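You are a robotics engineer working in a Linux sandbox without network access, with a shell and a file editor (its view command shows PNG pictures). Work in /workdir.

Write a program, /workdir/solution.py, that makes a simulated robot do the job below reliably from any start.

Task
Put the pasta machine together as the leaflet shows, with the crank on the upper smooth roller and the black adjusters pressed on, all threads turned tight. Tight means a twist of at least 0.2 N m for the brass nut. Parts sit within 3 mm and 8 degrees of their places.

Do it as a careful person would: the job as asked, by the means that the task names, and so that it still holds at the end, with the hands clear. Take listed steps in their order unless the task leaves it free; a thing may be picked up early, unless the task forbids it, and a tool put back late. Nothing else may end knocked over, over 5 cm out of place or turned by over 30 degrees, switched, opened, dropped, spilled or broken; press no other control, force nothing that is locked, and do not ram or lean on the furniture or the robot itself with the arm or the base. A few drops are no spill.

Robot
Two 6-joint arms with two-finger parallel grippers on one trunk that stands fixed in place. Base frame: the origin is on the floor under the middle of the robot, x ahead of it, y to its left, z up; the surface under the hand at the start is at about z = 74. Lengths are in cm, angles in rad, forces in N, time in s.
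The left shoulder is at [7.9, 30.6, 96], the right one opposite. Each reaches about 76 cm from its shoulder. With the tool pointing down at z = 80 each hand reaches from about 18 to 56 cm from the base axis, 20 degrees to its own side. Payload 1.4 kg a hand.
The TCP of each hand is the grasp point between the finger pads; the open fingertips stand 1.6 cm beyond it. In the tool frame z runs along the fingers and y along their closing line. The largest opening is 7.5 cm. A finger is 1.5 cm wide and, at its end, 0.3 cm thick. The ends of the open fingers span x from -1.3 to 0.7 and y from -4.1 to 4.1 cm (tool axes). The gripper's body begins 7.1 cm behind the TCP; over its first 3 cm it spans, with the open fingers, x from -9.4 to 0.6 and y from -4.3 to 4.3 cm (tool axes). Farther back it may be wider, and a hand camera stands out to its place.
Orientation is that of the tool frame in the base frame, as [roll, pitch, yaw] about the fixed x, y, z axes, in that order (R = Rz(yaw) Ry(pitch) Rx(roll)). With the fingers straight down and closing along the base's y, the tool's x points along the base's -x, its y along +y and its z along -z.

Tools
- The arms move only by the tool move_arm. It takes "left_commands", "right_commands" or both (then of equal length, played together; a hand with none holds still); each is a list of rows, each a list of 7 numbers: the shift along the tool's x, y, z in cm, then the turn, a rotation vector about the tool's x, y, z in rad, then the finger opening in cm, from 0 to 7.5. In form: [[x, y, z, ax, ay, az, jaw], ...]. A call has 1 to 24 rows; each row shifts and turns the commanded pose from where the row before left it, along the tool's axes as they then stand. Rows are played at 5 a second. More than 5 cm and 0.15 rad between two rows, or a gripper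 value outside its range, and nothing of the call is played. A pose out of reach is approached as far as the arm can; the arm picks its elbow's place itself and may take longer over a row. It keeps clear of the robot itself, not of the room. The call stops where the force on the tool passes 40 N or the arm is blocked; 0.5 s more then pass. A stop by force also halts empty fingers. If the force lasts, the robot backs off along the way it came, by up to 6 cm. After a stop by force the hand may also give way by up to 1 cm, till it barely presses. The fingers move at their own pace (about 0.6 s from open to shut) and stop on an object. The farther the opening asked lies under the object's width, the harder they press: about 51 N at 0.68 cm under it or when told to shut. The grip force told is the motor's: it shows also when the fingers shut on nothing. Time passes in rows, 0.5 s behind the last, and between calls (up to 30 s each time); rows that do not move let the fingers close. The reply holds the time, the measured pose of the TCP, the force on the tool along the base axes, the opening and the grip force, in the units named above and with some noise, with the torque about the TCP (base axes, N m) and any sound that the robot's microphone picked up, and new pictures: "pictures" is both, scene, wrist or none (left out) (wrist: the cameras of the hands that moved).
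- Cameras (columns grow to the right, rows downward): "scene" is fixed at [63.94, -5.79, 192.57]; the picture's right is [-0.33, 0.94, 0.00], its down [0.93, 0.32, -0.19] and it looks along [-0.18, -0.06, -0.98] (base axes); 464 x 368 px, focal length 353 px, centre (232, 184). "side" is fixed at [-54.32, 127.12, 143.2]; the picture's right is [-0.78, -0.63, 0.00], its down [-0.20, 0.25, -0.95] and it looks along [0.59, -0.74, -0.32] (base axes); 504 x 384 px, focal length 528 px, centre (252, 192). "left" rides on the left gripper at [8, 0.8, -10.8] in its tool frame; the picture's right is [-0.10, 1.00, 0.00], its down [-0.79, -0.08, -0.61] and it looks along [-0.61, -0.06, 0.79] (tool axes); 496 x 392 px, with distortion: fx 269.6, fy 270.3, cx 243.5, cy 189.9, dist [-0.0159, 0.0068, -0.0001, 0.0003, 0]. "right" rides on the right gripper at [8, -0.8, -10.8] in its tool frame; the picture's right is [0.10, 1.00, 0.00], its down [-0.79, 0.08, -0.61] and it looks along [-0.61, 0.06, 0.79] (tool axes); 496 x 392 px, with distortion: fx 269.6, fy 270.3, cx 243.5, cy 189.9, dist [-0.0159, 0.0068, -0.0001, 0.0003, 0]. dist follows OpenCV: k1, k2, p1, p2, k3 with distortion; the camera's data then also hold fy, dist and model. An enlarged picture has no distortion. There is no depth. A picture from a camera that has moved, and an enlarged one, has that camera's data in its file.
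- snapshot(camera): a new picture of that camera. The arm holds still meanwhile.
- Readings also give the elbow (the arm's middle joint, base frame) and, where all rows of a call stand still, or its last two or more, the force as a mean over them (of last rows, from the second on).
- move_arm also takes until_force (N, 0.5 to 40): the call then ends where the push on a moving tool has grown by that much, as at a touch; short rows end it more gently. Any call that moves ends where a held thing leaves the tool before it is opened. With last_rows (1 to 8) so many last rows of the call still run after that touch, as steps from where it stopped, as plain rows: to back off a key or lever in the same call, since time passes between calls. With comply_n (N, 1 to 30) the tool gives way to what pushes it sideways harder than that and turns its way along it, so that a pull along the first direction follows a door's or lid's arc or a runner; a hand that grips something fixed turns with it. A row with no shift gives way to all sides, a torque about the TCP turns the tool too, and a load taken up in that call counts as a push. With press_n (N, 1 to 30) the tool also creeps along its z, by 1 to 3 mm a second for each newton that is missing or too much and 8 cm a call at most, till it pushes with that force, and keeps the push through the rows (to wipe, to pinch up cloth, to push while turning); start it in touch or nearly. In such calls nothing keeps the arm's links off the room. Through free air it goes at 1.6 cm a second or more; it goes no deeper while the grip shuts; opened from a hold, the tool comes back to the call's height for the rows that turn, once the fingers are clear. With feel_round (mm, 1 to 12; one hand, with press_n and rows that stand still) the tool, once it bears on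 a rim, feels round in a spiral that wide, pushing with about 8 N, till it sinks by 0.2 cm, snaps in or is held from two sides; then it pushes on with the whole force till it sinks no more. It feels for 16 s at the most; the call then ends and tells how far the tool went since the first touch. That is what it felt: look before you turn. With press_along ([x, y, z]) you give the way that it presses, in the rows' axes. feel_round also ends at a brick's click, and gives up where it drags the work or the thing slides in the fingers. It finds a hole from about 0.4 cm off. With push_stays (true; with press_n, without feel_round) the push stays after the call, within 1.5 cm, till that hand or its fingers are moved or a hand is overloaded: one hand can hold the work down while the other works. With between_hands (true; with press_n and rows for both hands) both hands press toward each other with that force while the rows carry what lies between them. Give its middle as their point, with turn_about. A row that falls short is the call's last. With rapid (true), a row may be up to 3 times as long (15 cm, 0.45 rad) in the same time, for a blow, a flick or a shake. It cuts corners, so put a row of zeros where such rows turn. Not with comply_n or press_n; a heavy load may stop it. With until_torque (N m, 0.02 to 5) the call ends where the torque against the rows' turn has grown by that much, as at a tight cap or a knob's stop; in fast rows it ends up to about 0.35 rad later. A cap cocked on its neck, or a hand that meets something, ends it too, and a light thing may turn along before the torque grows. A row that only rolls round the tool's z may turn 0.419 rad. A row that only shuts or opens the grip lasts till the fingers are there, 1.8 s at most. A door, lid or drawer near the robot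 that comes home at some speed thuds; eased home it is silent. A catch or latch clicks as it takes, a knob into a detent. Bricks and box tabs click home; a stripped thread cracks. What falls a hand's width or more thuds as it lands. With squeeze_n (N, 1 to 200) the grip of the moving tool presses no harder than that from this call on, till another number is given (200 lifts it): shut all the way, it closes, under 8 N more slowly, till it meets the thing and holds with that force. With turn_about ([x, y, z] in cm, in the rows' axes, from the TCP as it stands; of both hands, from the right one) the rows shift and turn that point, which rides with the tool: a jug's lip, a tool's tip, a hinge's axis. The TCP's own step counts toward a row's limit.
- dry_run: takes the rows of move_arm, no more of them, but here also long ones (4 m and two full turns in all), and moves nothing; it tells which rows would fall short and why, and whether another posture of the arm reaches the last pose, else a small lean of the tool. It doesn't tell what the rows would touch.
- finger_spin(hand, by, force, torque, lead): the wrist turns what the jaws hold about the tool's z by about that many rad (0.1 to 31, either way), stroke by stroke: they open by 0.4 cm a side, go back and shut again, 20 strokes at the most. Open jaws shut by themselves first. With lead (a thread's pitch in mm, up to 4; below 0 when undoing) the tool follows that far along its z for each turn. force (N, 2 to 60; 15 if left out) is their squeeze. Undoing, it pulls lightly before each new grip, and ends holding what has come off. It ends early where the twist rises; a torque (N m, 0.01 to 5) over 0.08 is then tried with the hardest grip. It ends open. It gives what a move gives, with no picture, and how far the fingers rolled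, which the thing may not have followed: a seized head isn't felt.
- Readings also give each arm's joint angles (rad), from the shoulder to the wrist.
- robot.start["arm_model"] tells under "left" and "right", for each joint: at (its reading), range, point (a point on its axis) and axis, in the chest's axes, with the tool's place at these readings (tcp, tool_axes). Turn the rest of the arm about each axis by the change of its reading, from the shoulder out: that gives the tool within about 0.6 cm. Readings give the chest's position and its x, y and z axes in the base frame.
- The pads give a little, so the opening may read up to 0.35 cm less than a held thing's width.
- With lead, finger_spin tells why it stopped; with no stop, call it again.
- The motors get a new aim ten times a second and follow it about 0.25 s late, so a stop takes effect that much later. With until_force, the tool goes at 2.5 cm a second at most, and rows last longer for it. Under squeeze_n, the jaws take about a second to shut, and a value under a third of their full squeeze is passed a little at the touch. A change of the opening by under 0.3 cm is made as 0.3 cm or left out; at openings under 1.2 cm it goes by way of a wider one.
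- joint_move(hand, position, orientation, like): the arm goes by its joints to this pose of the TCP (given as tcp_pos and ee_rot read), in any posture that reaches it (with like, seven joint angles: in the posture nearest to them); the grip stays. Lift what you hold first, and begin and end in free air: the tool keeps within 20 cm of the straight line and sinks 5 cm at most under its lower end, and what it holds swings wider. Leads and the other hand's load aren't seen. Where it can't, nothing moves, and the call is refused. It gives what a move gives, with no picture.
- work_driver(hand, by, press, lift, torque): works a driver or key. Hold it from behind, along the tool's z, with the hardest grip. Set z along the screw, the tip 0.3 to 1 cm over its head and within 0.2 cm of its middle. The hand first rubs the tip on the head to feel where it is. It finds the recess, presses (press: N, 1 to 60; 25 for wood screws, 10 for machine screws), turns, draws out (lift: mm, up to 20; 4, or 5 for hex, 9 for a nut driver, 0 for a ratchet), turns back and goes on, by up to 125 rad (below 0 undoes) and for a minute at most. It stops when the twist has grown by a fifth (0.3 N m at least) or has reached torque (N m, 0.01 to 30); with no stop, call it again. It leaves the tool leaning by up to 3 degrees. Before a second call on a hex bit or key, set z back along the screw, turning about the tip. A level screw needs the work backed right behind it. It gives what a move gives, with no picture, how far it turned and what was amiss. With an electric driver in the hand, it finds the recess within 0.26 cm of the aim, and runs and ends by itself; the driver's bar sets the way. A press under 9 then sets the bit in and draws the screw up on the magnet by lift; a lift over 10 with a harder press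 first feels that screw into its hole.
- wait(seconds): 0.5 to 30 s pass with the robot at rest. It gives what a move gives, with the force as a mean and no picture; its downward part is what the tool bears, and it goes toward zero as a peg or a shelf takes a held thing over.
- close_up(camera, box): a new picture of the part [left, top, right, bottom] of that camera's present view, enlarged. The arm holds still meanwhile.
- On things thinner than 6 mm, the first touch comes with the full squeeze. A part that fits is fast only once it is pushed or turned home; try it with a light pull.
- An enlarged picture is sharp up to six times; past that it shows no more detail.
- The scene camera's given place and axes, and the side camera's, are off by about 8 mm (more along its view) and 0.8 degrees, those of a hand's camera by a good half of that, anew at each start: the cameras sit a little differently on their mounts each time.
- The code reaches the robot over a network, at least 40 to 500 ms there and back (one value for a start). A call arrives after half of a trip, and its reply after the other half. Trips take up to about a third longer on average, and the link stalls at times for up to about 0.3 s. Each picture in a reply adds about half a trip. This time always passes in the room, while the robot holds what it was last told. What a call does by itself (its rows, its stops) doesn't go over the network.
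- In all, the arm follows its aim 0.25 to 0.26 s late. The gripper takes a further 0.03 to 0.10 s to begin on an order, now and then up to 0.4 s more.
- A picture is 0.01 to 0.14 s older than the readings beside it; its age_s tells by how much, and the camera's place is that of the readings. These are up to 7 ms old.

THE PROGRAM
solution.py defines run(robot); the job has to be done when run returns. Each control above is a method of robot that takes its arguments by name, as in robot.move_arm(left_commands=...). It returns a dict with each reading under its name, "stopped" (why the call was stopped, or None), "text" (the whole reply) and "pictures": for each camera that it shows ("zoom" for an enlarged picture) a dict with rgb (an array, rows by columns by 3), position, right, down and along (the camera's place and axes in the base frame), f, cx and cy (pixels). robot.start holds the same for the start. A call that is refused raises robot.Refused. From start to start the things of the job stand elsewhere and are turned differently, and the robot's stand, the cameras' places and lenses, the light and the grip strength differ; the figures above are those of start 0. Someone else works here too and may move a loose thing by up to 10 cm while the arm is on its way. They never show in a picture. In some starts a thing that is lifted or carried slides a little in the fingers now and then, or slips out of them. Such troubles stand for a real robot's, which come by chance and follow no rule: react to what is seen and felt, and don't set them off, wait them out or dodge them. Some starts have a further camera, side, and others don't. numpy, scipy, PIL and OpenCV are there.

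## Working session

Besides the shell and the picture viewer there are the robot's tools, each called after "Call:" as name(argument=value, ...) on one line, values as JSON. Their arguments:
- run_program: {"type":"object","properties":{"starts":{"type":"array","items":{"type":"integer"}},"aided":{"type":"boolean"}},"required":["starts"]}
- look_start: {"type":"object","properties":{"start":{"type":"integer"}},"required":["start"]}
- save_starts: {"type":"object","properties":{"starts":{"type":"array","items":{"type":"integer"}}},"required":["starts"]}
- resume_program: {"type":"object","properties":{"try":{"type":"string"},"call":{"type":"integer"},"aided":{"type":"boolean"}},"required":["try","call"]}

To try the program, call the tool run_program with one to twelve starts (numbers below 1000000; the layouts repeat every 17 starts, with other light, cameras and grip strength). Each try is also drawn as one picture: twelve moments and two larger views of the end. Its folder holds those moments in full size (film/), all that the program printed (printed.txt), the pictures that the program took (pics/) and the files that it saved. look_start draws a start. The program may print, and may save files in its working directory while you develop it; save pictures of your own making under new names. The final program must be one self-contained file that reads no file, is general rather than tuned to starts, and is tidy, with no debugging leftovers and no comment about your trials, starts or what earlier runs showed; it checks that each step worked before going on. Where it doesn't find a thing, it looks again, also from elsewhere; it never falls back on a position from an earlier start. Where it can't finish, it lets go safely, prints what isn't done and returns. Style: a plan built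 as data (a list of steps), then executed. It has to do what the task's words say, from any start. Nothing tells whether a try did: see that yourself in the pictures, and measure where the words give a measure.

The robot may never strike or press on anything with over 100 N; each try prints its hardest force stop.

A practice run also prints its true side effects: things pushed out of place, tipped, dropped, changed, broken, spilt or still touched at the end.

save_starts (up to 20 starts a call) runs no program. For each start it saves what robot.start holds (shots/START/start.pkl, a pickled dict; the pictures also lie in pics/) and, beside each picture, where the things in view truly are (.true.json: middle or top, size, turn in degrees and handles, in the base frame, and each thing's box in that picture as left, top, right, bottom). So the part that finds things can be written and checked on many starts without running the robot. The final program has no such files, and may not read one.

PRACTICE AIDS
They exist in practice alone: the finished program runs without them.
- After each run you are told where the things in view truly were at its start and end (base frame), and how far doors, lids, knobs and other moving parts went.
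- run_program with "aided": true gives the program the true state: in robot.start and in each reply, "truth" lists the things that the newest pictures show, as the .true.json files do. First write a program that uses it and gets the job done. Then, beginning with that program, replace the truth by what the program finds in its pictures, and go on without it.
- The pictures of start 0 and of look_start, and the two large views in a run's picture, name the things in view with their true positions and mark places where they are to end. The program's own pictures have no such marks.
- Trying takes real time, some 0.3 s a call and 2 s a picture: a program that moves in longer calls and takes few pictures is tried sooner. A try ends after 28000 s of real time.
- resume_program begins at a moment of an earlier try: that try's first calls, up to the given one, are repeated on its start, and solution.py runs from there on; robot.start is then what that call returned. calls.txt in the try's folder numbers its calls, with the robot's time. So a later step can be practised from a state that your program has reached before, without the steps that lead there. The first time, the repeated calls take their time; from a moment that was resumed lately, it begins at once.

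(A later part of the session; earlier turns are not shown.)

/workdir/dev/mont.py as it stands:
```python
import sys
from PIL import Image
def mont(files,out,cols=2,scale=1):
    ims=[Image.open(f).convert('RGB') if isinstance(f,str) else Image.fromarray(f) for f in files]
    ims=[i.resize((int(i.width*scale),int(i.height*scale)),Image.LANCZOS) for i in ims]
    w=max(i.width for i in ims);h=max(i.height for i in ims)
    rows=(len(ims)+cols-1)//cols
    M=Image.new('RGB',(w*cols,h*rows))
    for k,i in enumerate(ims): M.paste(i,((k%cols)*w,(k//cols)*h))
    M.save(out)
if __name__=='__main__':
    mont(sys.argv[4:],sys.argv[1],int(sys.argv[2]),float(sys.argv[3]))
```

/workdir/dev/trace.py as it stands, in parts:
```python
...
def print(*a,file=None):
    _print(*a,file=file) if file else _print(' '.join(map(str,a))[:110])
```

```bash
cd /workdir; cat src/b_kin.py src/d_tool.py; cat dev/t_self.py; cat dev/trace.py
```

```text
# ---------------------------------------------------------------- arm kinematics

class Kinematics:
    """Closed-form model of one arm: swivel, shoulder, elbow, wrist pitch, wrist roll, tool spin."""

    UPPER, FORE, FORE_BEND = 26.4, math.hypot(24.5, 6.0), math.atan2(24.5, 6.0)
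    OUTSET, NECK, REACH, CRANK, STRAIGHTEST = 2.0, 7.4, 16.63, 4.4, 0.4
    HOME = np.diag([-1.0, 1.0, -1.0])

    def __init__(self, start, hand):
        model = start["arm_model"][hand]
        chest = np.array(start["chest position"], float)
        self.root = np.array([model["point"][0][0], model["point"][0][1], model["point"][1][2]]) + chest
        self.side = -1.0 if hand == "left" else 1.0
        self.limits = np.array([model["range"][i] for i in (0, 1, 3, 4, 5, 6)])
        self.least = np.where(np.arange(6) == 2, self.STRAIGHTEST, self.limits[:, 0])

    def solve(self, T):
        """Joint angles (n, 6), the margin to the nearest limit in rad, and elbow and wrist points."""
        T = np.asarray(T).reshape(-1, 4, 4)
        R = T[:, :3, :3]
        centre = T[:, :3, 3] - self.REACH * R[:, :, 2] - self.CRANK * R[:, :, 0] - self.root
        swivel = np.arctan2(centre[:, 1], centre[:, 0])
        c, s = np.cos(swivel)[:, None], np.sin(swivel)[:, None]
        B = R @ self.HOME
        M0, M1, M2 = c * B[:, 0] + s * B[:, 1], c * B[:, 1] - s * B[:, 0], B[:, 2]
        pitch = np.arctan2(M0[:, 2], M2[:, 2])
        roll = -np.arcsin(np.clip(M1[:, 2], -1, 1))
        spin = np.arctan2(M1[:, 0], M1[:, 1])
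        r = np.hypot(centre[:, 0], centre[:, 1]) - self.OUTSET + self.NECK * np.sin(pitch)
        z = centre[:, 2] + self.NECK * np.cos(pitch)
        span = np.hypot(r, z)
        cos = (span ** 2 - self.UPPER ** 2 - self.FORE ** 2) / (2 * self.UPPER * self.FORE)
        bend = np.arccos(np.clip(cos, -1, 1))
        shoulder = np.arctan2(r, z) - np.arctan2(self.FORE * np.sin(bend), self.UPPER + self.FORE * np.cos(bend))
        elbow = bend - self.FORE_BEND + math.pi / 2
        q = np.stack([self.side * swivel, shoulder, elbow, pitch - shoulder - elbow + math.pi,
                      math.pi / 2 - self.side * roll, -self.side * spin], 1)
        margin = np.minimum(q - self.limits[:, 0], self.limits[:, 1] - q).min(1)
        margin = np.minimum(margin, np.where(cos < 1, bend - 0.25, -0.25 - (span - self.UPPER - self.FORE) / 10))
        out = np.concatenate([c, s, 0 * c], 1)
        joint = lambda radius, height: self.root + (radius[:, None] + self.OUTSET) * out + height[:, None] * EZ
        points = np.stack([joint(self.UPPER * np.sin(shoulder), self.UPPER * np.cos(shoulder)), joint(r, z),
                           centre + self.root], 1)
        return q, margin, points

    def margin(self, T):
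        return self.solve(T)[1]

    def chain(self, q):
        """The tool's pose, and a point on each joint's axis and the axis."""
        pitch = q[1] + q[2] + q[3] - math.pi
        fore = q[1] + q[2] - math.pi / 2 + self.FORE_BEND
        swivel = rot(EZ * self.side * q[0])
        out, across = swivel[:, 0], swivel[:, 1]
        shoulder = self.root + self.OUTSET * out
        elbow = shoulder + self.UPPER * (math.sin(q[1]) * out + math.cos(q[1]) * EZ)
        wrist = elbow + self.FORE * (math.sin(fore) * out + math.cos(fore) * EZ)
        neck = swivel @ rot(EY * pitch)
        centre = wrist - self.NECK * neck[:, 2]
        R = neck @ rot(EX * self.side * (math.pi / 2 - q[4])) @ rot(-EZ * self.side * q[5]) @ self.HOME
        axes = np.array([self.side * EZ, across, across, across, -self.side * neck[:, 0], self.side * R[:, 2]])
        T = pose(centre + self.REACH * R[:, 2] + self.CRANK * R[:, 0], R)
        return T, np.array([self.root, shoulder, elbow, wrist, centre, centre]), axes

    def forward(self, q):
        return self.chain(q)[0]

    def jacobian(self, q, point):
        """Shift of a point that rides on the tool, and the turn, per rad of each joint (6 x 6)."""
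        _, origins, axes = self.chain(q)
        return np.vstack([np.cross(axes, point - origins).T, axes.T])

    def holding_torque(self, q):
        """What the motors give to carry the arm's own weight, in N m."""
        T, origins, axes = self.chain(q)
        masses = ((1, 1.2, (origins[1] + origins[2]) / 2), (2, 0.85, (origins[2] + origins[3]) / 2), (3, 0.45, origins[3]),
                  (4, 0.4, origins[4]), (5, 0.7, apply(T, (-self.CRANK, 0, -10))))
        return sum((np.arange(6) <= link) * np.cross(axes, at - origins)[:, 2] * mass * 0.0981 for link, mass, at in masses)


def read_pose(reply, hand):
    return pose(reply[hand + "_tcp_pos"], Rotation.from_euler("xyz", reply[hand + "_ee_rot"]).as_matrix())


def read_joints(reply, hand):
    return np.array(reply[hand + "_joint angles"], float)[[0, 1, 3, 4, 5, 6]]
# ---------------------------------------------------------------- the gripper

FIN_Z = (-4.8, -4.0, -3.0, -2.0, -1.0, 0.0, 1.6)
FIN_BACK = (-8.6, -6.4, -4.9, -3.8, -2.9, -2.0, -0.6)
FIN_THICK = (2.9, 2.4, 1.9, 1.35, 0.85, 0.5, 0.3)
FIN_FRONT, WIDEST, LINK_RADIUS = 0.65, 7.5, 4.8


def finger_balls():
    """Balls (x, y, z, radius) that fill one finger, with its inner face at y = 0."""
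    balls = []
    for z in (1.45, 0.95, 0.35, -0.35, -1.15, -2.05, -3.05, -4.2):
        radius = np.interp(z, FIN_Z, FIN_THICK) / 2
        front, back = FIN_FRONT - radius, np.interp(z, FIN_Z, FIN_BACK) + radius
        balls += [(x, radius, z, radius) for x in np.linspace(back, front, 1 + math.ceil((front - back) / max(0.6, 1.5 * radius)))]
    return np.array(balls)


FINGER = finger_balls()
PALM = np.array([(x, y, -7.2, 1.45) for x in np.linspace(-8.3, -0.6, 5) for y in np.linspace(-3.2, 3.2, 4)]
                + [(-4.4, 0, -10.5, 3.3), (-4.4, 0, -13.5, 3.4), (-4.4, 0, -16.6, 3.9)] + [(x, 0, -12.3, 1.0) for x in (0, 2, 4, 6)])
WRIST = Shape().block((-8.6, -0.2), (-4.2, 4.2), (-26, -8.3)).block((-0.2, 10), (-2, 2), (-13.6, -10.4)).finish()


def hand_shape(opening):
    """The gripper as it hides things from its own camera."""
    s = Shape().block((-9.4, 0.6), (-4.4, 4.4), (-8.3, -6.1))
    levels = (1.7, 0.8, 0.0, -1.0, -2.0, -3.0, -4.0, -6.2)
    for front, rear in zip(levels, levels[1:]):
        for side in (-1, 1):
            across = side * (opening / 2 - 0.08), side * (opening / 2 + np.interp(rear, FIN_Z, FIN_THICK) + 0.1)
            s.block((np.interp(rear, FIN_Z, FIN_BACK), FIN_FRONT + 0.1), across, (rear, front))
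    return s.finish()


def limb(a, b):
    """Shape and pose of the link between two joints."""
    shape = Shape().rod(2, (0, 0), -4, np.linalg.norm(b - a) + 4, LINK_RADIUS).finish()
    return shape, pose(a, Rotation.align_vectors([b - a], [EZ])[0].as_matrix())


def hand_balls(opening, camera_y=0.0):
    right = FINGER + (0, opening / 2, 0, 0)
    return np.vstack([right, right * (1, -1, 1, 1), PALM, (8.5, camera_y, -11.8, 1.55)])
from lib import *
import collections
for kind in KIT:
    if not kind.grips: continue
    sol=Solids([(kind.shape,np.eye(4))]); bad=collections.Counter(); n=collections.Counter()
    for g in kind.grips:
        r=FINGER+(0,(g.width+g.slack)/2,0,0); balls=np.vstack([r,r*(1,-1,1,1),PALM,(8.5,0,-11.8,1.55)])
        d=min((sol.distance(apply(g.T@shift(z=-b),balls[:,:3]))-balls[:,3]).min() for b in (0,.7,1.5,3))
        p=apply(g.settled,(0,0,1.2)); key=(g.width,g.poor,tuple(np.round(p/2).astype(int)*2)); n[key]+=1
        if d<-0.05: bad[key]+=1
    print(kind.name,len(kind.grips),[(k[0],k[1],list(map(int,k[2])),bad[k],n[k]) for k in bad])
import pickle, sys, os, traceback
np.set_printoptions(precision=2,suppress=True,linewidth=200)
cv2.setNumThreads(1)
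_LOG=open('log.txt','w',buffering=1); _REC=open('rec.pkl','wb'); _T0=time.time(); _N=[0,0,0.0]
def trace(*a): print('c%d p%d t%.0f'%tuple(_N),*a,file=_LOG)
def record(*a): pickle.dump(a,_REC); _REC.flush()
class Counted:
    def __init__(s,r): s.r=r; s.start=r.start; s.Refused=r.Refused
    def __getattr__(s,n):
        def call(**k):
            _N[0]+=1; out=getattr(s.r,n)(**k); _N[1]+=bool(out.get('pictures')); _N[2]=out.get('time',_N[2])
            odd=[l for l in out.get('text','').split('\n') if l and not l.startswith(('time','left_','right_','chest','stops so','left joints','right joints','picture','zoom','camera'))]
            if odd and n!='close_up' and n!='snapshot': trace('TEXT',odd,repr(out.get('heard')))
            return out
        return call
def _names():
    d={id(v):k for k,v in globals().items() if isinstance(v,(type,Kind,Shape)) and getattr(v,'__module__',__name__)==__name__}
    d.update({id(v.shape):k+'.shape' for k,v in globals().items() if isinstance(v,Kind)}); d.update({id(s):'SEATS[%d]'%k for k,s in enumerate(SEATS)}); return d
def checkpoint(world,tag):
    if isinstance(tag,list): world._done=tag; tag=len(tag)
    names=_names()
    class P(pickle.Pickler):
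        def persistent_id(s,o): return 'ROBOT' if o is world.robot else names.get(id(o))
        def reducer_override(s,o):
            return (getattr,(type(o),'__new__')) if False else NotImplemented
    with open('state_%d.pkl'%_N[0],'wb') as f: P(f,protocol=1).dump(world)
    trace('CHECKPOINT',tag,'real %.0f cpu %.0f'%(time.time()-_T0,time.process_time()))
def restore(robot,f):
    class U(pickle.Unpickler):
        def persistent_load(s,n): return robot if n=='ROBOT' else eval(n)
    return U(open(f,'rb')).load()
_run=run
def main(robot): _run(robot)
def resume(robot,f):
    world=restore(robot,f); plan=make_plan(); carry_out(world,plan,{plan[k] for k in world._done})
def run(robot):
    try: main(Counted(robot))
    except Exception: trace(traceback.format_exc()); print('CRASH')
    import resource; trace('END real %.0f cpu %.0f rss %d'%(time.time()-_T0,time.process_time(),resource.getrusage(0).ru_maxrss/1024))
def snap(tag,view,bodies):
    os.makedirs('ov',exist_ok=True); im=view.rgb[:,:,::-1].copy(); bl=Solids((b.shape,b.T) for b in bodies)
    for b in bodies:
        if b.matched:
            e=view.visible(b.shape,b.T,bl,250)
            for p in view.project(apply(b.T,e[:,:3])): cv2.circle(im,(int(p[0]*8),int(p[1]*8)),5,(255,255,0),-1,cv2.LINE_AA,3)
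    cv2.imwrite('ov/%04d_%s.jpg'%(_N[0],tag.replace(' ','_')),im)
    names=_names()
    pickle.dump(dict(rgb=cv2.imencode('.jpg',view.rgb,[cv2.IMWRITE_JPEG_QUALITY,96,cv2.IMWRITE_JPEG_SAMPLING_FACTOR,cv2.IMWRITE_JPEG_SAMPLING_FACTOR_444])[1],f=view.f,c=view.c,size=view.size,T=view.T,
        bodies=[(names.get(id(b.shape)) or b.shape.solid_list,b.T,b.matched) for b in bodies]),open('ov/%04d_%s.pkl'%(_N[0],tag.replace(' ','_')),'wb'))
def record_view(v):
    w=copy.copy(v); w.maps={}; w.paints=None; d=dict(w.__dict__); d['rgb']=cv2.imencode('.jpg',v.rgb,[cv2.IMWRITE_JPEG_QUALITY,97,cv2.IMWRITE_JPEG_SAMPLING_FACTOR,cv2.IMWRITE_JPEG_SAMPLING_FACTOR_444])[1]
    pickle.dump(d,open('view_%d.pkl'%_N[0],'wb'))
_print=print
def print(*a,file=None):
    _print(*a,file=file) if file else _print(' '.join(map(str,a))[:110])
```

```bash
cd /workdir; awk '/STEP fit the front slide block at the crank end/{f=1} f' runs/048_start91/log.txt | grep -vE " sight | move |survey [^s]|survey s[im]" | cut -c1-170 | head -50; ls runs/048_start91 | head -30
```

```text
c806 p444 t1213 STEP fit the front slide block at the crank end
c824 p459 t1220 survey slide block []
c842 p474 t1236 survey slide block []
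c859 p489 t1250 survey slide block []
c862 p490 t1265 scan slide block [43.16  0.43 76.37] []
c864 p491 t1271 scan slide block [43.16  0.43 76.37] []
c866 p492 t1277 scan slide block [43.08 13.43 76.36] []
c869 p493 t1286 scan slide block [ 43.23 -12.57  76.38] []
c871 p494 t1292 scan slide block [ 38.   -40.    75.17] []
c873 p495 t1296 scan slide block [ 58.   -40.    75.17] []
c875 p496 t1300 scan slide block [ 38.   -20.    75.17] []
c877 p497 t1303 scan slide block [ 58.   -20.    75.17] []
c880 p498 t1310 scan slide block [38.   -0.   75.17] []
c882 p499 t1315 scan slide block [58.   -0.   75.17] []
c884 p500 t1320 scan slide block [38.   20.   75.17] []
c886 p501 t1325 scan slide block [58.   20.   75.17] [(array([70.78, 32.79, 75.41]), np.float64(0.6434817289047913))]
c888 p502 t1330 rivals [(np.float64(0.24), np.float64(1.0), 0.0, 2), (np.float64(0.18), np.float64(0.0), 0.0, 0), (np.float64(0.32), np.float64(0.91), 0.0, 0), (np.float6
c888 p502 t1330 thing slide block score 0.51 [ 3.26 -6.93  0.16] turn 34.9 [74.04 25.86 75.57]
c888 p502 t1330 TROUBLE no hand can get at the slide block 
c906 p517 t1340 survey slide block [([74.0, 25.9, 75.6], -118, 0.61)]
c906 p517 t1340 STEP fit the front slide block at the crank end
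c906 p517 t1340 TROUBLE no hand can get at the slide block 
c924 p532 t1354 survey slide block [([74.0, 25.9, 75.6], -118, 0.61)]
c934 p536 t1388 STEP fit the front slide block at the crank end
c934 p536 t1388 TROUBLE no hand can get at the slide block 
c954 p551 t1400 survey slide block [([74.0, 25.8, 75.6], -118, 0.61)]
c965 p555 t1437 STEP fit the front slide block at the crank end
c965 p555 t1437 TROUBLE no hand can get at the slide block 
c983 p570 t1446 survey slide block [([74.0, 25.8, 75.6], -118, 0.61)]
c993 p574 t1480 STEP fit the front slide block at the crank end
c993 p574 t1480 TROUBLE no hand can get at the slide block 
c1011 p589 t1490 survey slide block [([74.1, 25.8, 75.5], -119, 0.61)]
c1021 p593 t1524 STEP fit the front slide block at the crank end
c1021 p593 t1524 TROUBLE no hand can get at the slide block 
c1039 p608 t1534 survey slide block [([74.1, 25.8, 75.5], -119, 0.61)]
c1049 p612 t1571 STEP fit the front slide block at the crank end
c1049 p612 t1571 TROUBLE no hand can get at the slide block 
c1067 p627 t1581 survey slide block [([74.0, 25.8, 75.5], -119, 0.61)]
c1079 p631 t1618 STEP fit the front slide block at the crank end
c1079 p631 t1618 TROUBLE no hand can get at the slide block 
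c1081 p631 t1624 END real 1249 cpu 189 rss 739
calls.txt
film
film.png
log.txt
ov
pics
printed.txt
rec.pkl
solution.py
state_132.pkl
state_214.pkl
state_235.pkl
state_259.pkl
state_279.pkl
state_300.pkl
state_318.pkl
state_334.pkl
state_53.pkl
state_652.pkl
state_735.pkl
state_806.pkl
state_83.pkl
view_1011.pkl
view_1039.pkl
view_1067.pkl
view_168.pkl
view_185.pkl
view_19.pkl
view_203.pkl
view_36.pkl
```

```bash
cd /workdir; cat src/j_world.py | sed -n 1,341p
```

```text
# ---------------------------------------------------------------- what is where

class Thing:
    """A part or rack: loose on the table, in a hand, or seated at a pose in the machine's frame (proven once seen there)."""

    def __init__(self, sighting):
        self.kind, self.shape = sighting.kind, sighting.kind.shape
        self.T, self.cov, self.score, self.lead = sighting.T, sighting.cov, sighting.score, sighting.lead
        self.seat, self.proven, self.snapped, self.fell = None, False, False, False
        self.sighted_at, self.shifts, self.examined, self.pin = sighting.centre, 0, False, np.zeros(4)

    @property
    def centre(self):
        return apply(self.T, self.shape.centre)


STAND = Shape().block((-20, 14.5), (-42, 42), (0, 91)).finish()


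class World:
    """The robot's picture of the table, and the looks that keep it true."""

    def __init__(self, robot):
        self.robot = robot
        self.calibration = Calibration(74.0)
        self.arms = {hand: Arm(robot, hand, self.calibration) for hand in HANDS}
        self.arms["left"].partner, self.arms["right"].partner = self.arms["right"], self.arms["left"]
        self.lens = robot.start["pictures"]["scene"]
        self.things, self.fixtures, self.outline = [], [(STAND, np.eye(4))], None
        self.has_machine, self.berth = False, None
        self.filled, self.refuted, self.letdowns = {}, [], []
        self.fallen, self.drops, self.orderly = set(), {}, None

    @property
    def machine(self):
        return self.calibration.machine

    @property
    def level(self):
        return self.calibration.level

    def loose(self, kind=None):
        held = [arm.held for arm in self.arms.values()]
        return [t for t in self.things if t.seat is None and t not in held and kind in (None, t.kind)]

    def built(self, but=()):
        seated = [(t.shape, self.machine @ t.seat) for t in self.things if t.seat is not None and t not in but]
        return [(BASE.shape, self.machine)] * self.has_machine + seated

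    def placed(self, but=()):
        """Shapes and poses of all that stands on the table."""
        return self.built(but) + [(t.shape, t.T) for t in self.loose() if t not in but]

    def obstacles(self, but=(), more=()):
        return Solids(self.placed(but) + self.fixtures + list(more))

    def inland(self, points):
        """How far points lie inside the table's outline."""
        return np.array([cv2.pointPolygonTest(self.outline, p[:2].tolist(), True) for p in np.reshape(points, (-1, 3))])

    @property
    def sides(self):
        """The least and the greatest y for the arms: a wall may stand just beyond either end of the table."""
        return (-56.0, 56.0) if self.outline is None else (self.outline[:, 1].min() - 3, self.outline[:, 1].max() + 3)

    def on_table(self, point):
        return self.inland(point)[0] > -2

    def unfound(self):
        """The kinds of parts of which too few have been seen for sure."""
        is_sure = lambda t: t.score > 0.6 or t not in self.loose()
        return [kind for kind, count in KIT.items() if kind.grips and sum(t.kind is kind and is_sure(t) for t in self.things) < count]

    def reserved(self):
        """Patches of the table that stay free for the machine and for the hands at its ends."""
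        patch = np.array([(x, y, 0) for x in (-16, 21) for y in (-9, 9)])
        place = apply(self.machine if self.berth is None else self.berth, patch)
        return [np.vstack([apply(self.machine, patch), place, place + (12, 0, 0)])]

    def forget(self, thing):
        """Strikes out a thing that is not where it was believed to be."""
        self.things.remove(thing)
        if thing.seat is not None:
            self.fallen.add(thing.kind)
        self.filled = {seat: part for seat, part in self.filled.items() if part is not thing}

    # -- pictures

    def expected_view(self, arm=None):
        """A camera's present view, without taking a picture."""
        if arm is None:
            return View(self.lens, self.calibration.scene(camera_pose(self.lens)))
        return View(dict(arm.lens, dist=0), arm.camera)

    def sees_machine(self, arm, tool, held, T, opening):
        """Whether the hand's camera would make out the machine past the fingers and a held shape at T."""
        view = self.expected_view(arm)
        view.T = tool @ arm.mount
        blockers = Solids(self.built() + [(held, T), (hand_shape(opening), tool)])
        return sum(len(view.visible(shape, P, blockers, 250)) for shape, P in self.built() if shape in LANDMARKS) > 150

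    def shows_machine(self, arm, tools):
        """For each tool pose, whether the hand's camera has a good part of the base, a frame or a bar in its picture."""
        view, cameras, shares = self.expected_view(arm), tools @ arm.mount, [np.zeros(len(tools))]
        for shape, T in self.built():
            if shape in LANDMARKS:
                local = (apply(T, shape.spots) - cameras[:, None, :3, 3]) @ cameras[:, :3, :3]
                shares.append((np.abs(local[..., :2]) * view.f < local[..., 2:] * view.size / 2).all(2).mean(1))
        return np.max(shares, 0) > 0.45

    def close_up(self, arm, points, border=0.0):
        """An enlarged picture, by a hand's camera or else the scene's, that shows these points."""
        whole = self.expected_view(arm)
        points = np.reshape(points, (-1, 3))
        pixels, pad = whole.project(points), border * whole.scale(points.mean(0))
        low, high = np.clip(pixels.min(0) - pad, 0, whole.size), np.clip(pixels.max(0) + pad, 0, whole.size)
        half = whole.size / 2 * np.clip(((high - low) / whole.size).max(), 1 / 6, 1)
        middle = np.clip((low + high) / 2, half, whole.size - half)
        box = np.round(np.concatenate([middle - half, middle + half])).astype(int).tolist()
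        reply = self.robot.close_up(camera=arm.hand if arm else "scene", box=box)
        if arm and arm.hand + "_tcp_pos" in reply:
            arm.note(reply)
        return View(reply["pictures"]["zoom"], self.expected_view(arm).T)

    def arm_mask(self, view, poses):
        mask = np.zeros(view.size[::-1], np.uint8)
        for arm, T in poses:
            centres, radii = arm.balls(T, arm.width)
            for centre, radius in zip(centres[0], radii):
                if (centre - view.T[:3, 3]) @ view.T[:3, 2] > 3:
                    cv2.circle(mask, view.project(centre).astype(int).tolist(), int((radius + 1.2) * view.scale(centre)), 1, -1)
        return mask > 0

    def work_area(self, view, far=82):
        mask = np.zeros(view.size[::-1], np.uint8)
        corners = [(x, y, self.level) for x, y in ((16, -62), (far, -62), (far, 62), (16, 62))]
        return cv2.fillConvexPoly(mask, view.project(corners).astype(np.int32), 1) > 0

    def overview(self):
        """The work area from the scene camera, put together from enlarged tiles."""
        whole = self.robot.snapshot(camera="scene")["pictures"]["scene"]
        view = self.expected_view()
        tile = (view.size * min(1.0, view.scale(np.array([50, 0, self.level])) / 11)).astype(int)
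        y, x = np.nonzero(self.work_area(view))
        cover = lambda v, n, limit: np.linspace(v.min(), max(v.min(), v.max() - n), math.ceil((np.ptp(v) + 1) / (n - 2))).clip(0, limit - n).astype(int)
        tiles = [self.robot.close_up(camera="scene", box=[int(v) for v in (left, top, left + tile[0], top + tile[1])])["pictures"]["zoom"]
                 for top in cover(y, tile[1], view.size[1]) for left in cover(x[(y >= top) & (y < top + tile[1])], tile[0], view.size[0])]
        return add_paints(View(stitch(whole, tiles), view.T), self.level)

    def table_top(self, view):
        """Marks the pixels of the table that neither the arms nor the leaflet cover; notes the table's outline and the leaflet."""
        scale = view.scale(np.array([50, 0, self.level])) / 4
        small = lambda image: cv2.resize(image.astype(np.uint8), None, fx=0.25, fy=0.25, interpolation=cv2.INTER_AREA)
        disc = lambda cm: cv2.getStructuringElement(cv2.MORPH_ELLIPSE, (2 * round(cm * scale / 2) + 1,) * 2)
        hull = lambda mask: cv2.convexHull(np.argwhere(mask)[:, ::-1] * 4 + 2)
        filled = lambda corners: cv2.fillConvexPoly(np.zeros(view.size[::-1], np.uint8), corners, 1)
        arms = self.arm_mask(view, [(arm, arm.tool) for arm in self.arms.values()])
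        labels, _ = ndimage.label(cv2.erode(small(view.paints[TABLE]), disc(1)) > 200)
        sizes = np.bincount(labels.ravel())[1:]
        corners = hull(np.isin(labels, 1 + np.flatnonzero(sizes > 0.01 * sizes.max())))
        top, around = (cv2.dilate(filled(corners), np.ones((int(cm * 8 * scale),) * 2)) > 0 for cm in (0.4, 1.75))
        paper = cv2.morphologyEx(small(view.paints[STEEL] * (around & ~arms)), cv2.MORPH_OPEN, disc(0.5)) > 128
        paper = ndimage.binary_fill_holes(cv2.morphologyEx(paper.astype(np.uint8), cv2.MORPH_CLOSE, disc(1)))
        labels, count = ndimage.label(cv2.morphologyEx(paper.astype(np.uint8), cv2.MORPH_OPEN, disc(5)))
        beyond = ~small(self.work_area(view, 78)).astype(bool) | (ndimage.binary_erosion(np.ones_like(paper), iterations=3) == 0)
        sheet = np.isin(labels, [k for k in range(1, count + 1) if beyond[labels == k].any()])
        if self.outline is None:
            self.outline = view.on_level(corners[:, 0], self.level)[:, :2].astype(np.float32)
        if sheet.any():
            top &= cv2.dilate(filled(hull(sheet)), np.ones((int(4 * scale),) * 2)) == 0
            self.fixtures[1:] = [leaflet_at(view.on_level(hull(sheet)[:, 0], self.level))]
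        return top & ~arms & self.work_area(view)

    def survey(self):
        """Looks over the whole table for the machine and for all loose things."""
        view = self.overview()
        record_view(view)
        allowed = self.table_top(view)
        if not (self.has_machine and self.sight_machine(None, view)):
            self.find_machine(view, allowed)
        if self.fallen and self.orderly is not None:
            view.changed = changes(view, self.orderly)
        known, others = self.loose(), self.built()
        self.things = [t for t in self.things if t not in known]
        others += [(arm.held.shape, arm.tool @ arm.grasp) for arm in self.arms.values() if arm.held]
        erase(view, others)
        for kind, count in KIT.items():
            count -= sum(t.kind is kind for t in self.things)
            beneath = self.built() + [(t.shape, t.T) for t in known if t.kind is not kind]
            things = self.look_for(view, kind, count, others, allowed, beneath) if count else []
            for thing in [t for t in known if t.kind is kind]:
                anew = next((t for t in things if np.linalg.norm(t.centre - thing.centre) < 2), None)
                if anew is None:
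                    thing.score = min(thing.score, 0.45 if view.marks(allowed, thing.centre) else 0.61)
                    things.append(thing)
                elif thing.score > 0.6 and not thing.fell:
                    anew.fell = False
                    if kind.rest_of(anew.T) is not kind.rest_of(thing.T) and np.linalg.norm(anew.centre - thing.centre) < 0.8:
                        things[things.index(anew)] = thing
            things = sorted(things, key=lambda t: -t.score)[:count]
            trace("survey", kind.name, [(t.centre.round(1).tolist(), round(heading(t.T) / DEG), round(t.score, 2)) for t in things])
            self.things += things
            others += [(t.shape, t.T) for t in things]
            erase(view, [(t.shape, t.T) for t in things if t.score > 0.6])
        if self.orderly is None or not (self.unfound() or any(t.fell for t in self.loose())):
            self.orderly = likeness(view)

    def look_for(self, view, kind, count, others, allowed, beneath):
        """Things of a kind in a picture: first as they usually lie, then in every way that they can, fallen ones on other things too."""
        found = []
        for every_rest in (False, True)[:len(kind.rests) + (kind in self.fallen)]:
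            if sum(s.score > 0.6 for s in found) < count or kind in self.fallen:
                relief = Relief(self.level, beneath * (every_rest and kind in self.fallen))
                more = search(view, kind, relief, others, count + 1, allowed, self.on_table, every_rest)
                more = [s for s in more if s.score > 0.6 or kind in self.fallen or not (every_rest and kind.rest_of(s.T).fee)]
                found = sorted(found + more, key=lambda s: -s.score)
        things = []
        for sighting in found:
            near = lambda centre: np.linalg.norm(sighting.centre - centre) < 1.5
            if not any(near(t.centre) for t in things) and (sighting.score > 0.7 or not any(near(c) for k, c in self.refuted if k is kind)):
                things.append(Thing(sighting))
                things[-1].cov = sighting.cov + kind.rest_of(sighting.T).spread(sighting.T, 0.35, 1.0)
                things[-1].fell = kind in self.fallen
        return things

    def scan(self, arm, kind, point):
        """Looks for a part round a point with a hand's camera; tells whether one was found."""
        corners = point + np.array([(-12, -12, 0), (12, -12, 0), (12, 12, 0), (-12, 12, 0)])
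        view = add_paints(self.close_up(arm, corners), self.level, white=0.1)
        if self.shows_machine(arm, arm.tool[None])[0]:
            self.sight_machine(arm, view)
        doubtful, hand = self.loose(kind), [(hand_shape(arm.width), arm.tool)]
        others, view.changed = self.placed(doubtful), np.True_
        erase(view, others)
        allowed = view.mask([(Shape().block(*zip(corners.min(0), corners.max(0) + (0, 0, 1))).finish(), np.eye(4))]) & ~view.mask(hand)
        found = [t for t in self.look_for(view, kind, 1, others + hand, allowed, others) if t.score > 0.62][:1]
        trace("scan", kind.name, point, [(t.centre, t.score) for t in found])
        snap("scan", view, [Body(t.shape, t.T) for t in found])
        if found:
            self.things = [t for t in self.things if t not in doubtful] + found
        return bool(found)

    def find_machine(self, view, allowed):
        found = search(view, BASE, Relief(self.level), [], 1, allowed, self.on_table)
        if not found:
            raise Trouble("the machine's base is not in sight")
        self.calibration.machine = pose((*found[0].T[:2, 3], self.level), rot(EZ * heading(found[0].T)))
        self.calibration.loosen(3, 6)
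        self.has_machine = True
        self.sight_machine(None, view)

    def riders(self, arm, camera):
        """The hand and what it holds, as bodies that ride with its camera."""
        bodies = [Body(hand_shape(arm.width), inv(arm.mount), camera, matched=False)]
        return bodies + ([Body(arm.held.shape, arm.hold, camera, matched=False)] if arm.held else [])

    def fit_machine(self, arm, view, calibration):
        """Fits the machine into a picture and corrects a calibration by it; gives the support, or 0 if it is not seen well."""
        view.T = self.expected_view(arm).T
        rows = calibration.hand_rows(arm.hand, arm.kin, arm.q, arm.torque, view.T) if arm else calibration.scene_rows(view.T)
        camera = Unknown(view.T, calibration.expect(rows))
        doubtful = [t for t in self.things if t.seat is not None and not t.proven]
        marks = [Body(shape, T, matched=shape in LANDMARKS) for shape, T in self.built(doubtful)]
        hiding = [Body(t.shape, t.T, matched=False) for t in self.loose() if t.shape.radius > 6]
        hiding += [Body(t.shape, self.machine @ t.seat, matched=False) for t in doubtful]
        hiding += self.riders(arm, camera) if arm else [Body(s, T, matched=False) for hand in self.arms.values() for s, T in hand.solids()]
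        support, seen = align(view, camera, marks, hiding)
        strain = camera.strain
        trace("sight", arm and arm.hand, "support %.2f seen %d strain %.1f" % (support, seen, strain), camera.offset[:3], camera.offset[3:] / DEG)
        record("sight", arm and (arm.hand, arm.read, arm.torque), inv(self.machine) @ camera.T, camera.cov, support)
        snap("machine", view, marks + hiding)
        calibration.absorb(rows, camera)
        return support * (seen > 80 and support > (0.48 if strain < 12 else 0.6) and strain < 80), seen

    def sight_machine(self, arm, view):
        """Corrects the calibration by a picture of the machine, more freely if that fits far better; tells whether it was seen."""
        if arm:
            self.calibration.move_on(arm.hand, arm.q)
        better = copy.deepcopy(self.calibration)
        support, seen = self.fit_machine(arm, view, better)
        if support < 0.76:
            freer = copy.deepcopy(self.calibration)
            if arm:
                freer.unsettle(arm.hand)
            else:
                freer.loosen(2.5, 7)
            other, _ = self.fit_machine(arm, view, freer)
            if other > support + 0.04 + 12 / max(seen, 1) * bool(support):
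                better, support = freer, other
        if support:
            before = self.expected_view().T
            self.calibration.adopt(better)
            for thing in self.loose() if arm else ():
                thing.T = self.expected_view().T @ inv(before) @ thing.T
        view.T = self.expected_view(arm).T
        return bool(support)

    def sight_thing(self, arm, thing):
        """Fits a loose thing afresh into a hand's picture; tells whether it is still about where it was."""
        kind, shape = thing.kind, thing.shape
        relief = Relief(self.level, self.placed([thing]) * thing.fell)
        level = float(np.median(relief.under(shape, thing.T)[1]))
        view = add_paints(self.close_up(arm, apply(thing.T, shape.corners), 3.0), self.level, white=0.1)
        others = self.placed([thing]) + [(hand_shape(arm.width), arm.tool)]
        cov = thing.cov + spread((0.35, 0.35, 0.2), (0.4, 0.4, 3.0)) + spread(0.2, (3, 3, 0)) * thing.fell
        sunk = lambda s: relief.sunk(shape, s.T)
        former_lead = lambda s: thing.lead * (s.T[:3, 0] @ thing.T[:3, 0])
        rating = lambda s: s.score * (0.6 + 0.4 * s.paint) - 0.2 * sunk(s) + 0.25 * former_lead(s)
        best, rivals = judge(view, kind, thing.T, cov, others, True), []
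        if kind.rest_of(thing.T).turns > 4:
            best = max(best, judge(view, kind, reversed_pose(best.T, best.centre), cov, others, True), key=rating)
        if best.score < kind.sure or thing.fell:
            for rest in enumerate(kind.rests):
                rivals += [judge_resting(view, kind, T, relief, others, 1.0, 6.0, spread(0.2, 0.4), True)
                           for _, _, T in sweep(view, kind, [rest], thing.centre, level, 2.5)[:2 + (len(kind.rests) == 1)]]
        trace("rivals", [(round(rating(s), 2), round(s.paint, 2), round(sunk(s), 2), kind.rests.index(kind.rest_of(s.T))) for s in [best] + rivals])
        rival = max(rivals, key=rating, default=best)
        best = rival if rating(rival) > rating(best) + (0.02 if thing.fell else 0.1) else best
        if sunk(best):
            ray = best.centre - view.T[:3, 3]
            best = judge(view, kind, moved(best.T, ray / ray[2] * (sunk(best) + 0.3)), spread((0.4, 0.4, 0.08), (0.4, 0.4, 3.0)), others, True)
        trace("thing", kind.name, "score %.2f" % best.score, best.centre - thing.centre, "turn %.1f" % (gap(kind.twin_nearest(best.T, thing.T), thing.T)[1] / DEG), best.centre)
        snap(kind.name, view, [Body(shape, best.T)] + [Body(s, T, matched=False) for s, T in others])
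        if best.score < kind.sure - 0.15 * (thing.score > 0.6 or np.linalg.norm(best.centre - thing.centre) < 1.5):
            return False
        thing.lead = former_lead(best) + best.lead
        thing.T = self.flip_to_pin(view, thing, best.T, others) if kind is BAR else best.T
        thing.cov, thing.score = best.cov, max(thing.score, best.score)
        return True

    def flip_to_pin(self, view, bar, T, others):
        """The flip of a bar's fitted pose that all looks for its pin so far speak for."""
        poses = T @ FLIPS
        former = int(np.argmin([gap(P, bar.T)[1] for P in poses]))
        votes = bar.pin[np.arange(4) ^ former] * (gap(poses[former], bar.T)[1] < 0.7) + pin_evidence(view, T, others) + (0.04, 0, 0, 0)
        for k, P in enumerate(poses):
            votes[k] -= max(0.0, self.level - 0.45 - apply(P, PIN.corners)[:, 2].min()) + 0.3 * (P[2, 2] < -0.7 and BAR not in self.fallen)
        bar.pin = votes[np.arange(4) ^ votes.argmax()]
        trace("pin", votes)
        return poses[votes.argmax()]
```

```bash
cd /workdir; ls runs/048_start91/ov | tail -12; cat dev/t_sv.py; cat dev/t_cal.py | head -30; cat > /tmp/v.py <<'E'
import pickle,cv2,sys,numpy as np
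d=pickle.load(open(sys.argv[1],'rb')); im=cv2.imdecode(d['rgb'],1)[:,:,::-1]; print(im.shape)
cv2.imwrite('/tmp/v.jpg',cv2.resize(im,None,fx=float(sys.argv[2]),fy=float(sys.argv[2]),interpolation=cv2.INTER_AREA))
E
python3 /tmp/v.py runs/048_start91/view_824.pkl 0.6
```

```text
1049_machine.jpg
1049_machine.pkl
1067_machine.jpg
1067_machine.pkl
1071_machine.jpg
1071_machine.pkl
1073_machine.jpg
1073_machine.pkl
1076_machine.jpg
1076_machine.pkl
1079_machine.jpg
1079_machine.pkl
from lib import *
cv2.setNumThreads(1)
LOG=[]
def trace(*a): LOG.append(a)
def replay(run,k=0):
    """re-runs the k-th survey of a run from the first checkpoint's world"""
    f=sorted(glob.glob(f'/workdir/runs/{run}/state_*.pkl'),key=lambda f:int(f.split('_')[-1][:-4]))[0]
    w=restore(None,f); v=loadview(views(run)[k]); w.overview=lambda: v; w.things=[]; w.outline=None; w.has_machine=False; w.calibration=Calibration(74.); w.refuted=[]; w.fallen=set()
    for a in w.arms.values(): a.calibration=w.calibration
    w.survey(); return w,v
def report(w,s):
    tr=truth(s); line='%d'%s
    for k,n in KIT.items():
        f=w.loose(k); line+=' |'+k.name.split()[-1][:3]+(' MISS' if len(f)<n else '')
        for x in f:
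            c=[t for t in tr if k.name in t['name']]; line+=' %02d'%(100*x.score)
            if c and k is not NUT:
                t=min(c,key=lambda t:np.linalg.norm(t['centre']-x.centre)); e=np.linalg.norm(t['centre']-x.centre); a=wrap((heading(x.T)-t['yaw']*DEG)*2*math.pi/k.rests[0].turns)*k.rests[0].turns/2/math.pi/DEG
                if (e>2.5 or abs(a)>6): line+='(%.1f,%.0f)'%(e,a)
    return line
if len(sys.argv)>1:
    for r in sys.argv[1:]:
        t0=time.time(); w,v=replay(r); print(report(w,int(r.split('start')[1])),'%.0fs'%(time.time()-t0))
from lib import *
import lib
cv2.setNumThreads(1)
lib.record=lambda *a:None; lib.snap=lambda *a:None; lib.trace=lambda *a:None
def recs(run):
    f=open(f'../runs/{run}/rec.pkl','rb'); out=[]
    try:
        while 1: out.append(pickle.load(f))
    except EOFError: return out
def restore(f):
    class U(pickle.Unpickler):
        def persistent_load(s,n): return None if n=='ROBOT' else eval(n)
        def find_class(s,m,n): return globals()[n] if n in globals() and not m.startswith(('numpy','copy')) else super().find_class(m,n)
    return U(open(f,'rb')).load()
def load_view(f):
    d=pickle.load(open(f,'rb')); v=View.__new__(View); v.rgb=cv2.imdecode(d['rgb'],1); v.f,v.c,v.size,v.T=d['f'],d['c'],d['size'],d['T']; v.maps={}; v.paints=None; return v
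def looks(run):
    L=[l.split() for l in open(f'../runs/{run}/log.txt') if ' sight ' in l]; R=[a for a in recs(run) if a[0]=='sight']; out={}
    for l,a in zip(L,R):
        if a[1]: out[int(l[0][1:])]=a
    return out
def first_state(run): return restore(sorted(glob.glob(f'../runs/{run}/state_*.pkl'),key=lambda f:int(f.split('_')[-1][:-4]))[0])
def broad(run):
    w=first_state(run); res=[]
    for c,a in list(looks(run).items())[:12]:
        v=load_view(f'../runs/{run}/ov/{c:04d}_machine.pkl'); v.T=a[2]; arm=w.arms[a[1][0]]
        others=[(hand_shape(7.5),v.T@inv(arm.mount))]; t0=time.time()
        body=Body(BASE.shape,Unknown(np.eye(4),spread(.6,2.0),(0,0,4))); best=None
        for T in [np.eye(4)]+scatter(v,BASE.shape,np.eye(4),spread(.5,1.8),np.array([0,0,4.]),others):
            b=Body(BASE.shape,Unknown(np.eye(4),spread(.8,2.5),(0,0,4))); b.where.T=T
(1194, 1505, 3)
```

View /tmp/v.jpg

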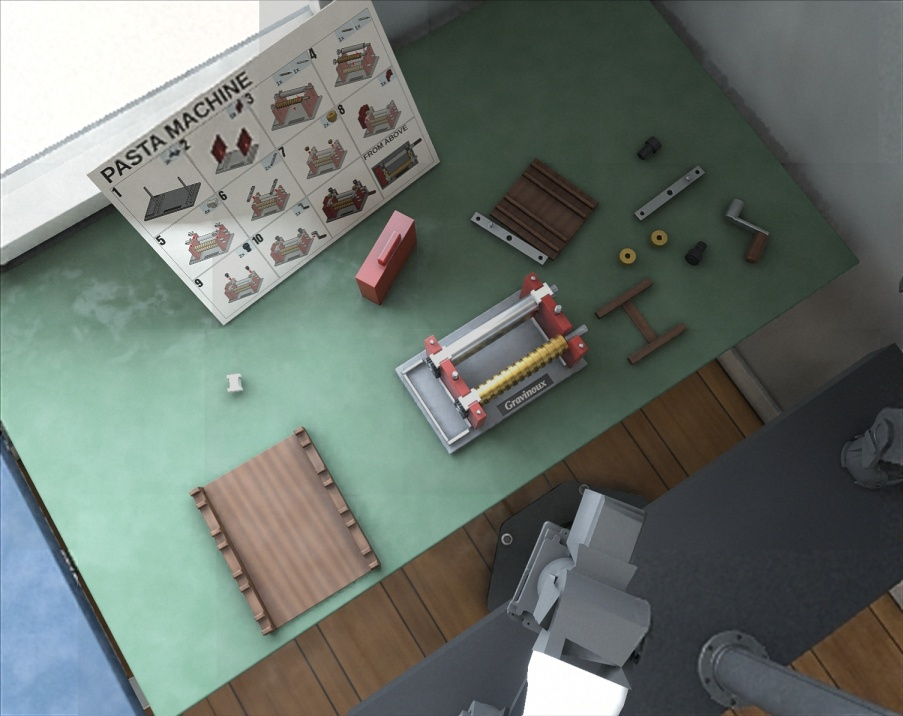

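```bash
cd /workdir; python3 dev/mont.py /tmp/m.jpg 3 1.0 runs/048_start91/ov/0884_scan.jpg runs/048_start91/ov/0886_scan.jpg runs/048_start91/ov/0888_slide_block.jpg; grep "survey slide" runs/048_start91/log.txt | head -5 | cut -c1-250
```

```text
c19 p15 t9 survey slide block [([33.5, 9.2, 75.0], 102, np.float64(0.75)), ([39.4, 13.2, 75.0], 13, np.float64(0.59)), ([34.4, 16.8, 75.0], 74, np.float64(0.47))]
c36 p30 t26 survey slide block [([33.5, 9.1, 75.0], 103, np.float64(0.73)), ([39.5, 13.2, 75.0], 13, np.float64(0.59)), ([34.4, 16.7, 75.0], 70, np.float64(0.48))]
c53 p45 t42 survey slide block [([33.5, 9.1, 75.0], 103, np.float64(0.73)), ([39.5, 13.2, 75.0], 13, np.float64(0.6)), ([34.4, 16.7, 75.0], 70, np.float64(0.48))]
c168 p83 t281 survey slide block [([32.6, 8.7, 75.0], 103, np.float64(0.82)), ([33.4, 16.3, 75.0], 70, np.float64(0.46)), ([57.4, 32.9, 75.0], 90, 0.45)]
c185 p98 t297 survey slide block [([32.6, 8.7, 75.0], 103, np.float64(0.83)), ([33.4, 16.3, 75.0], 74, np.float64(0.47)), ([57.4, 32.9, 75.0], 90, 0.45)]
```

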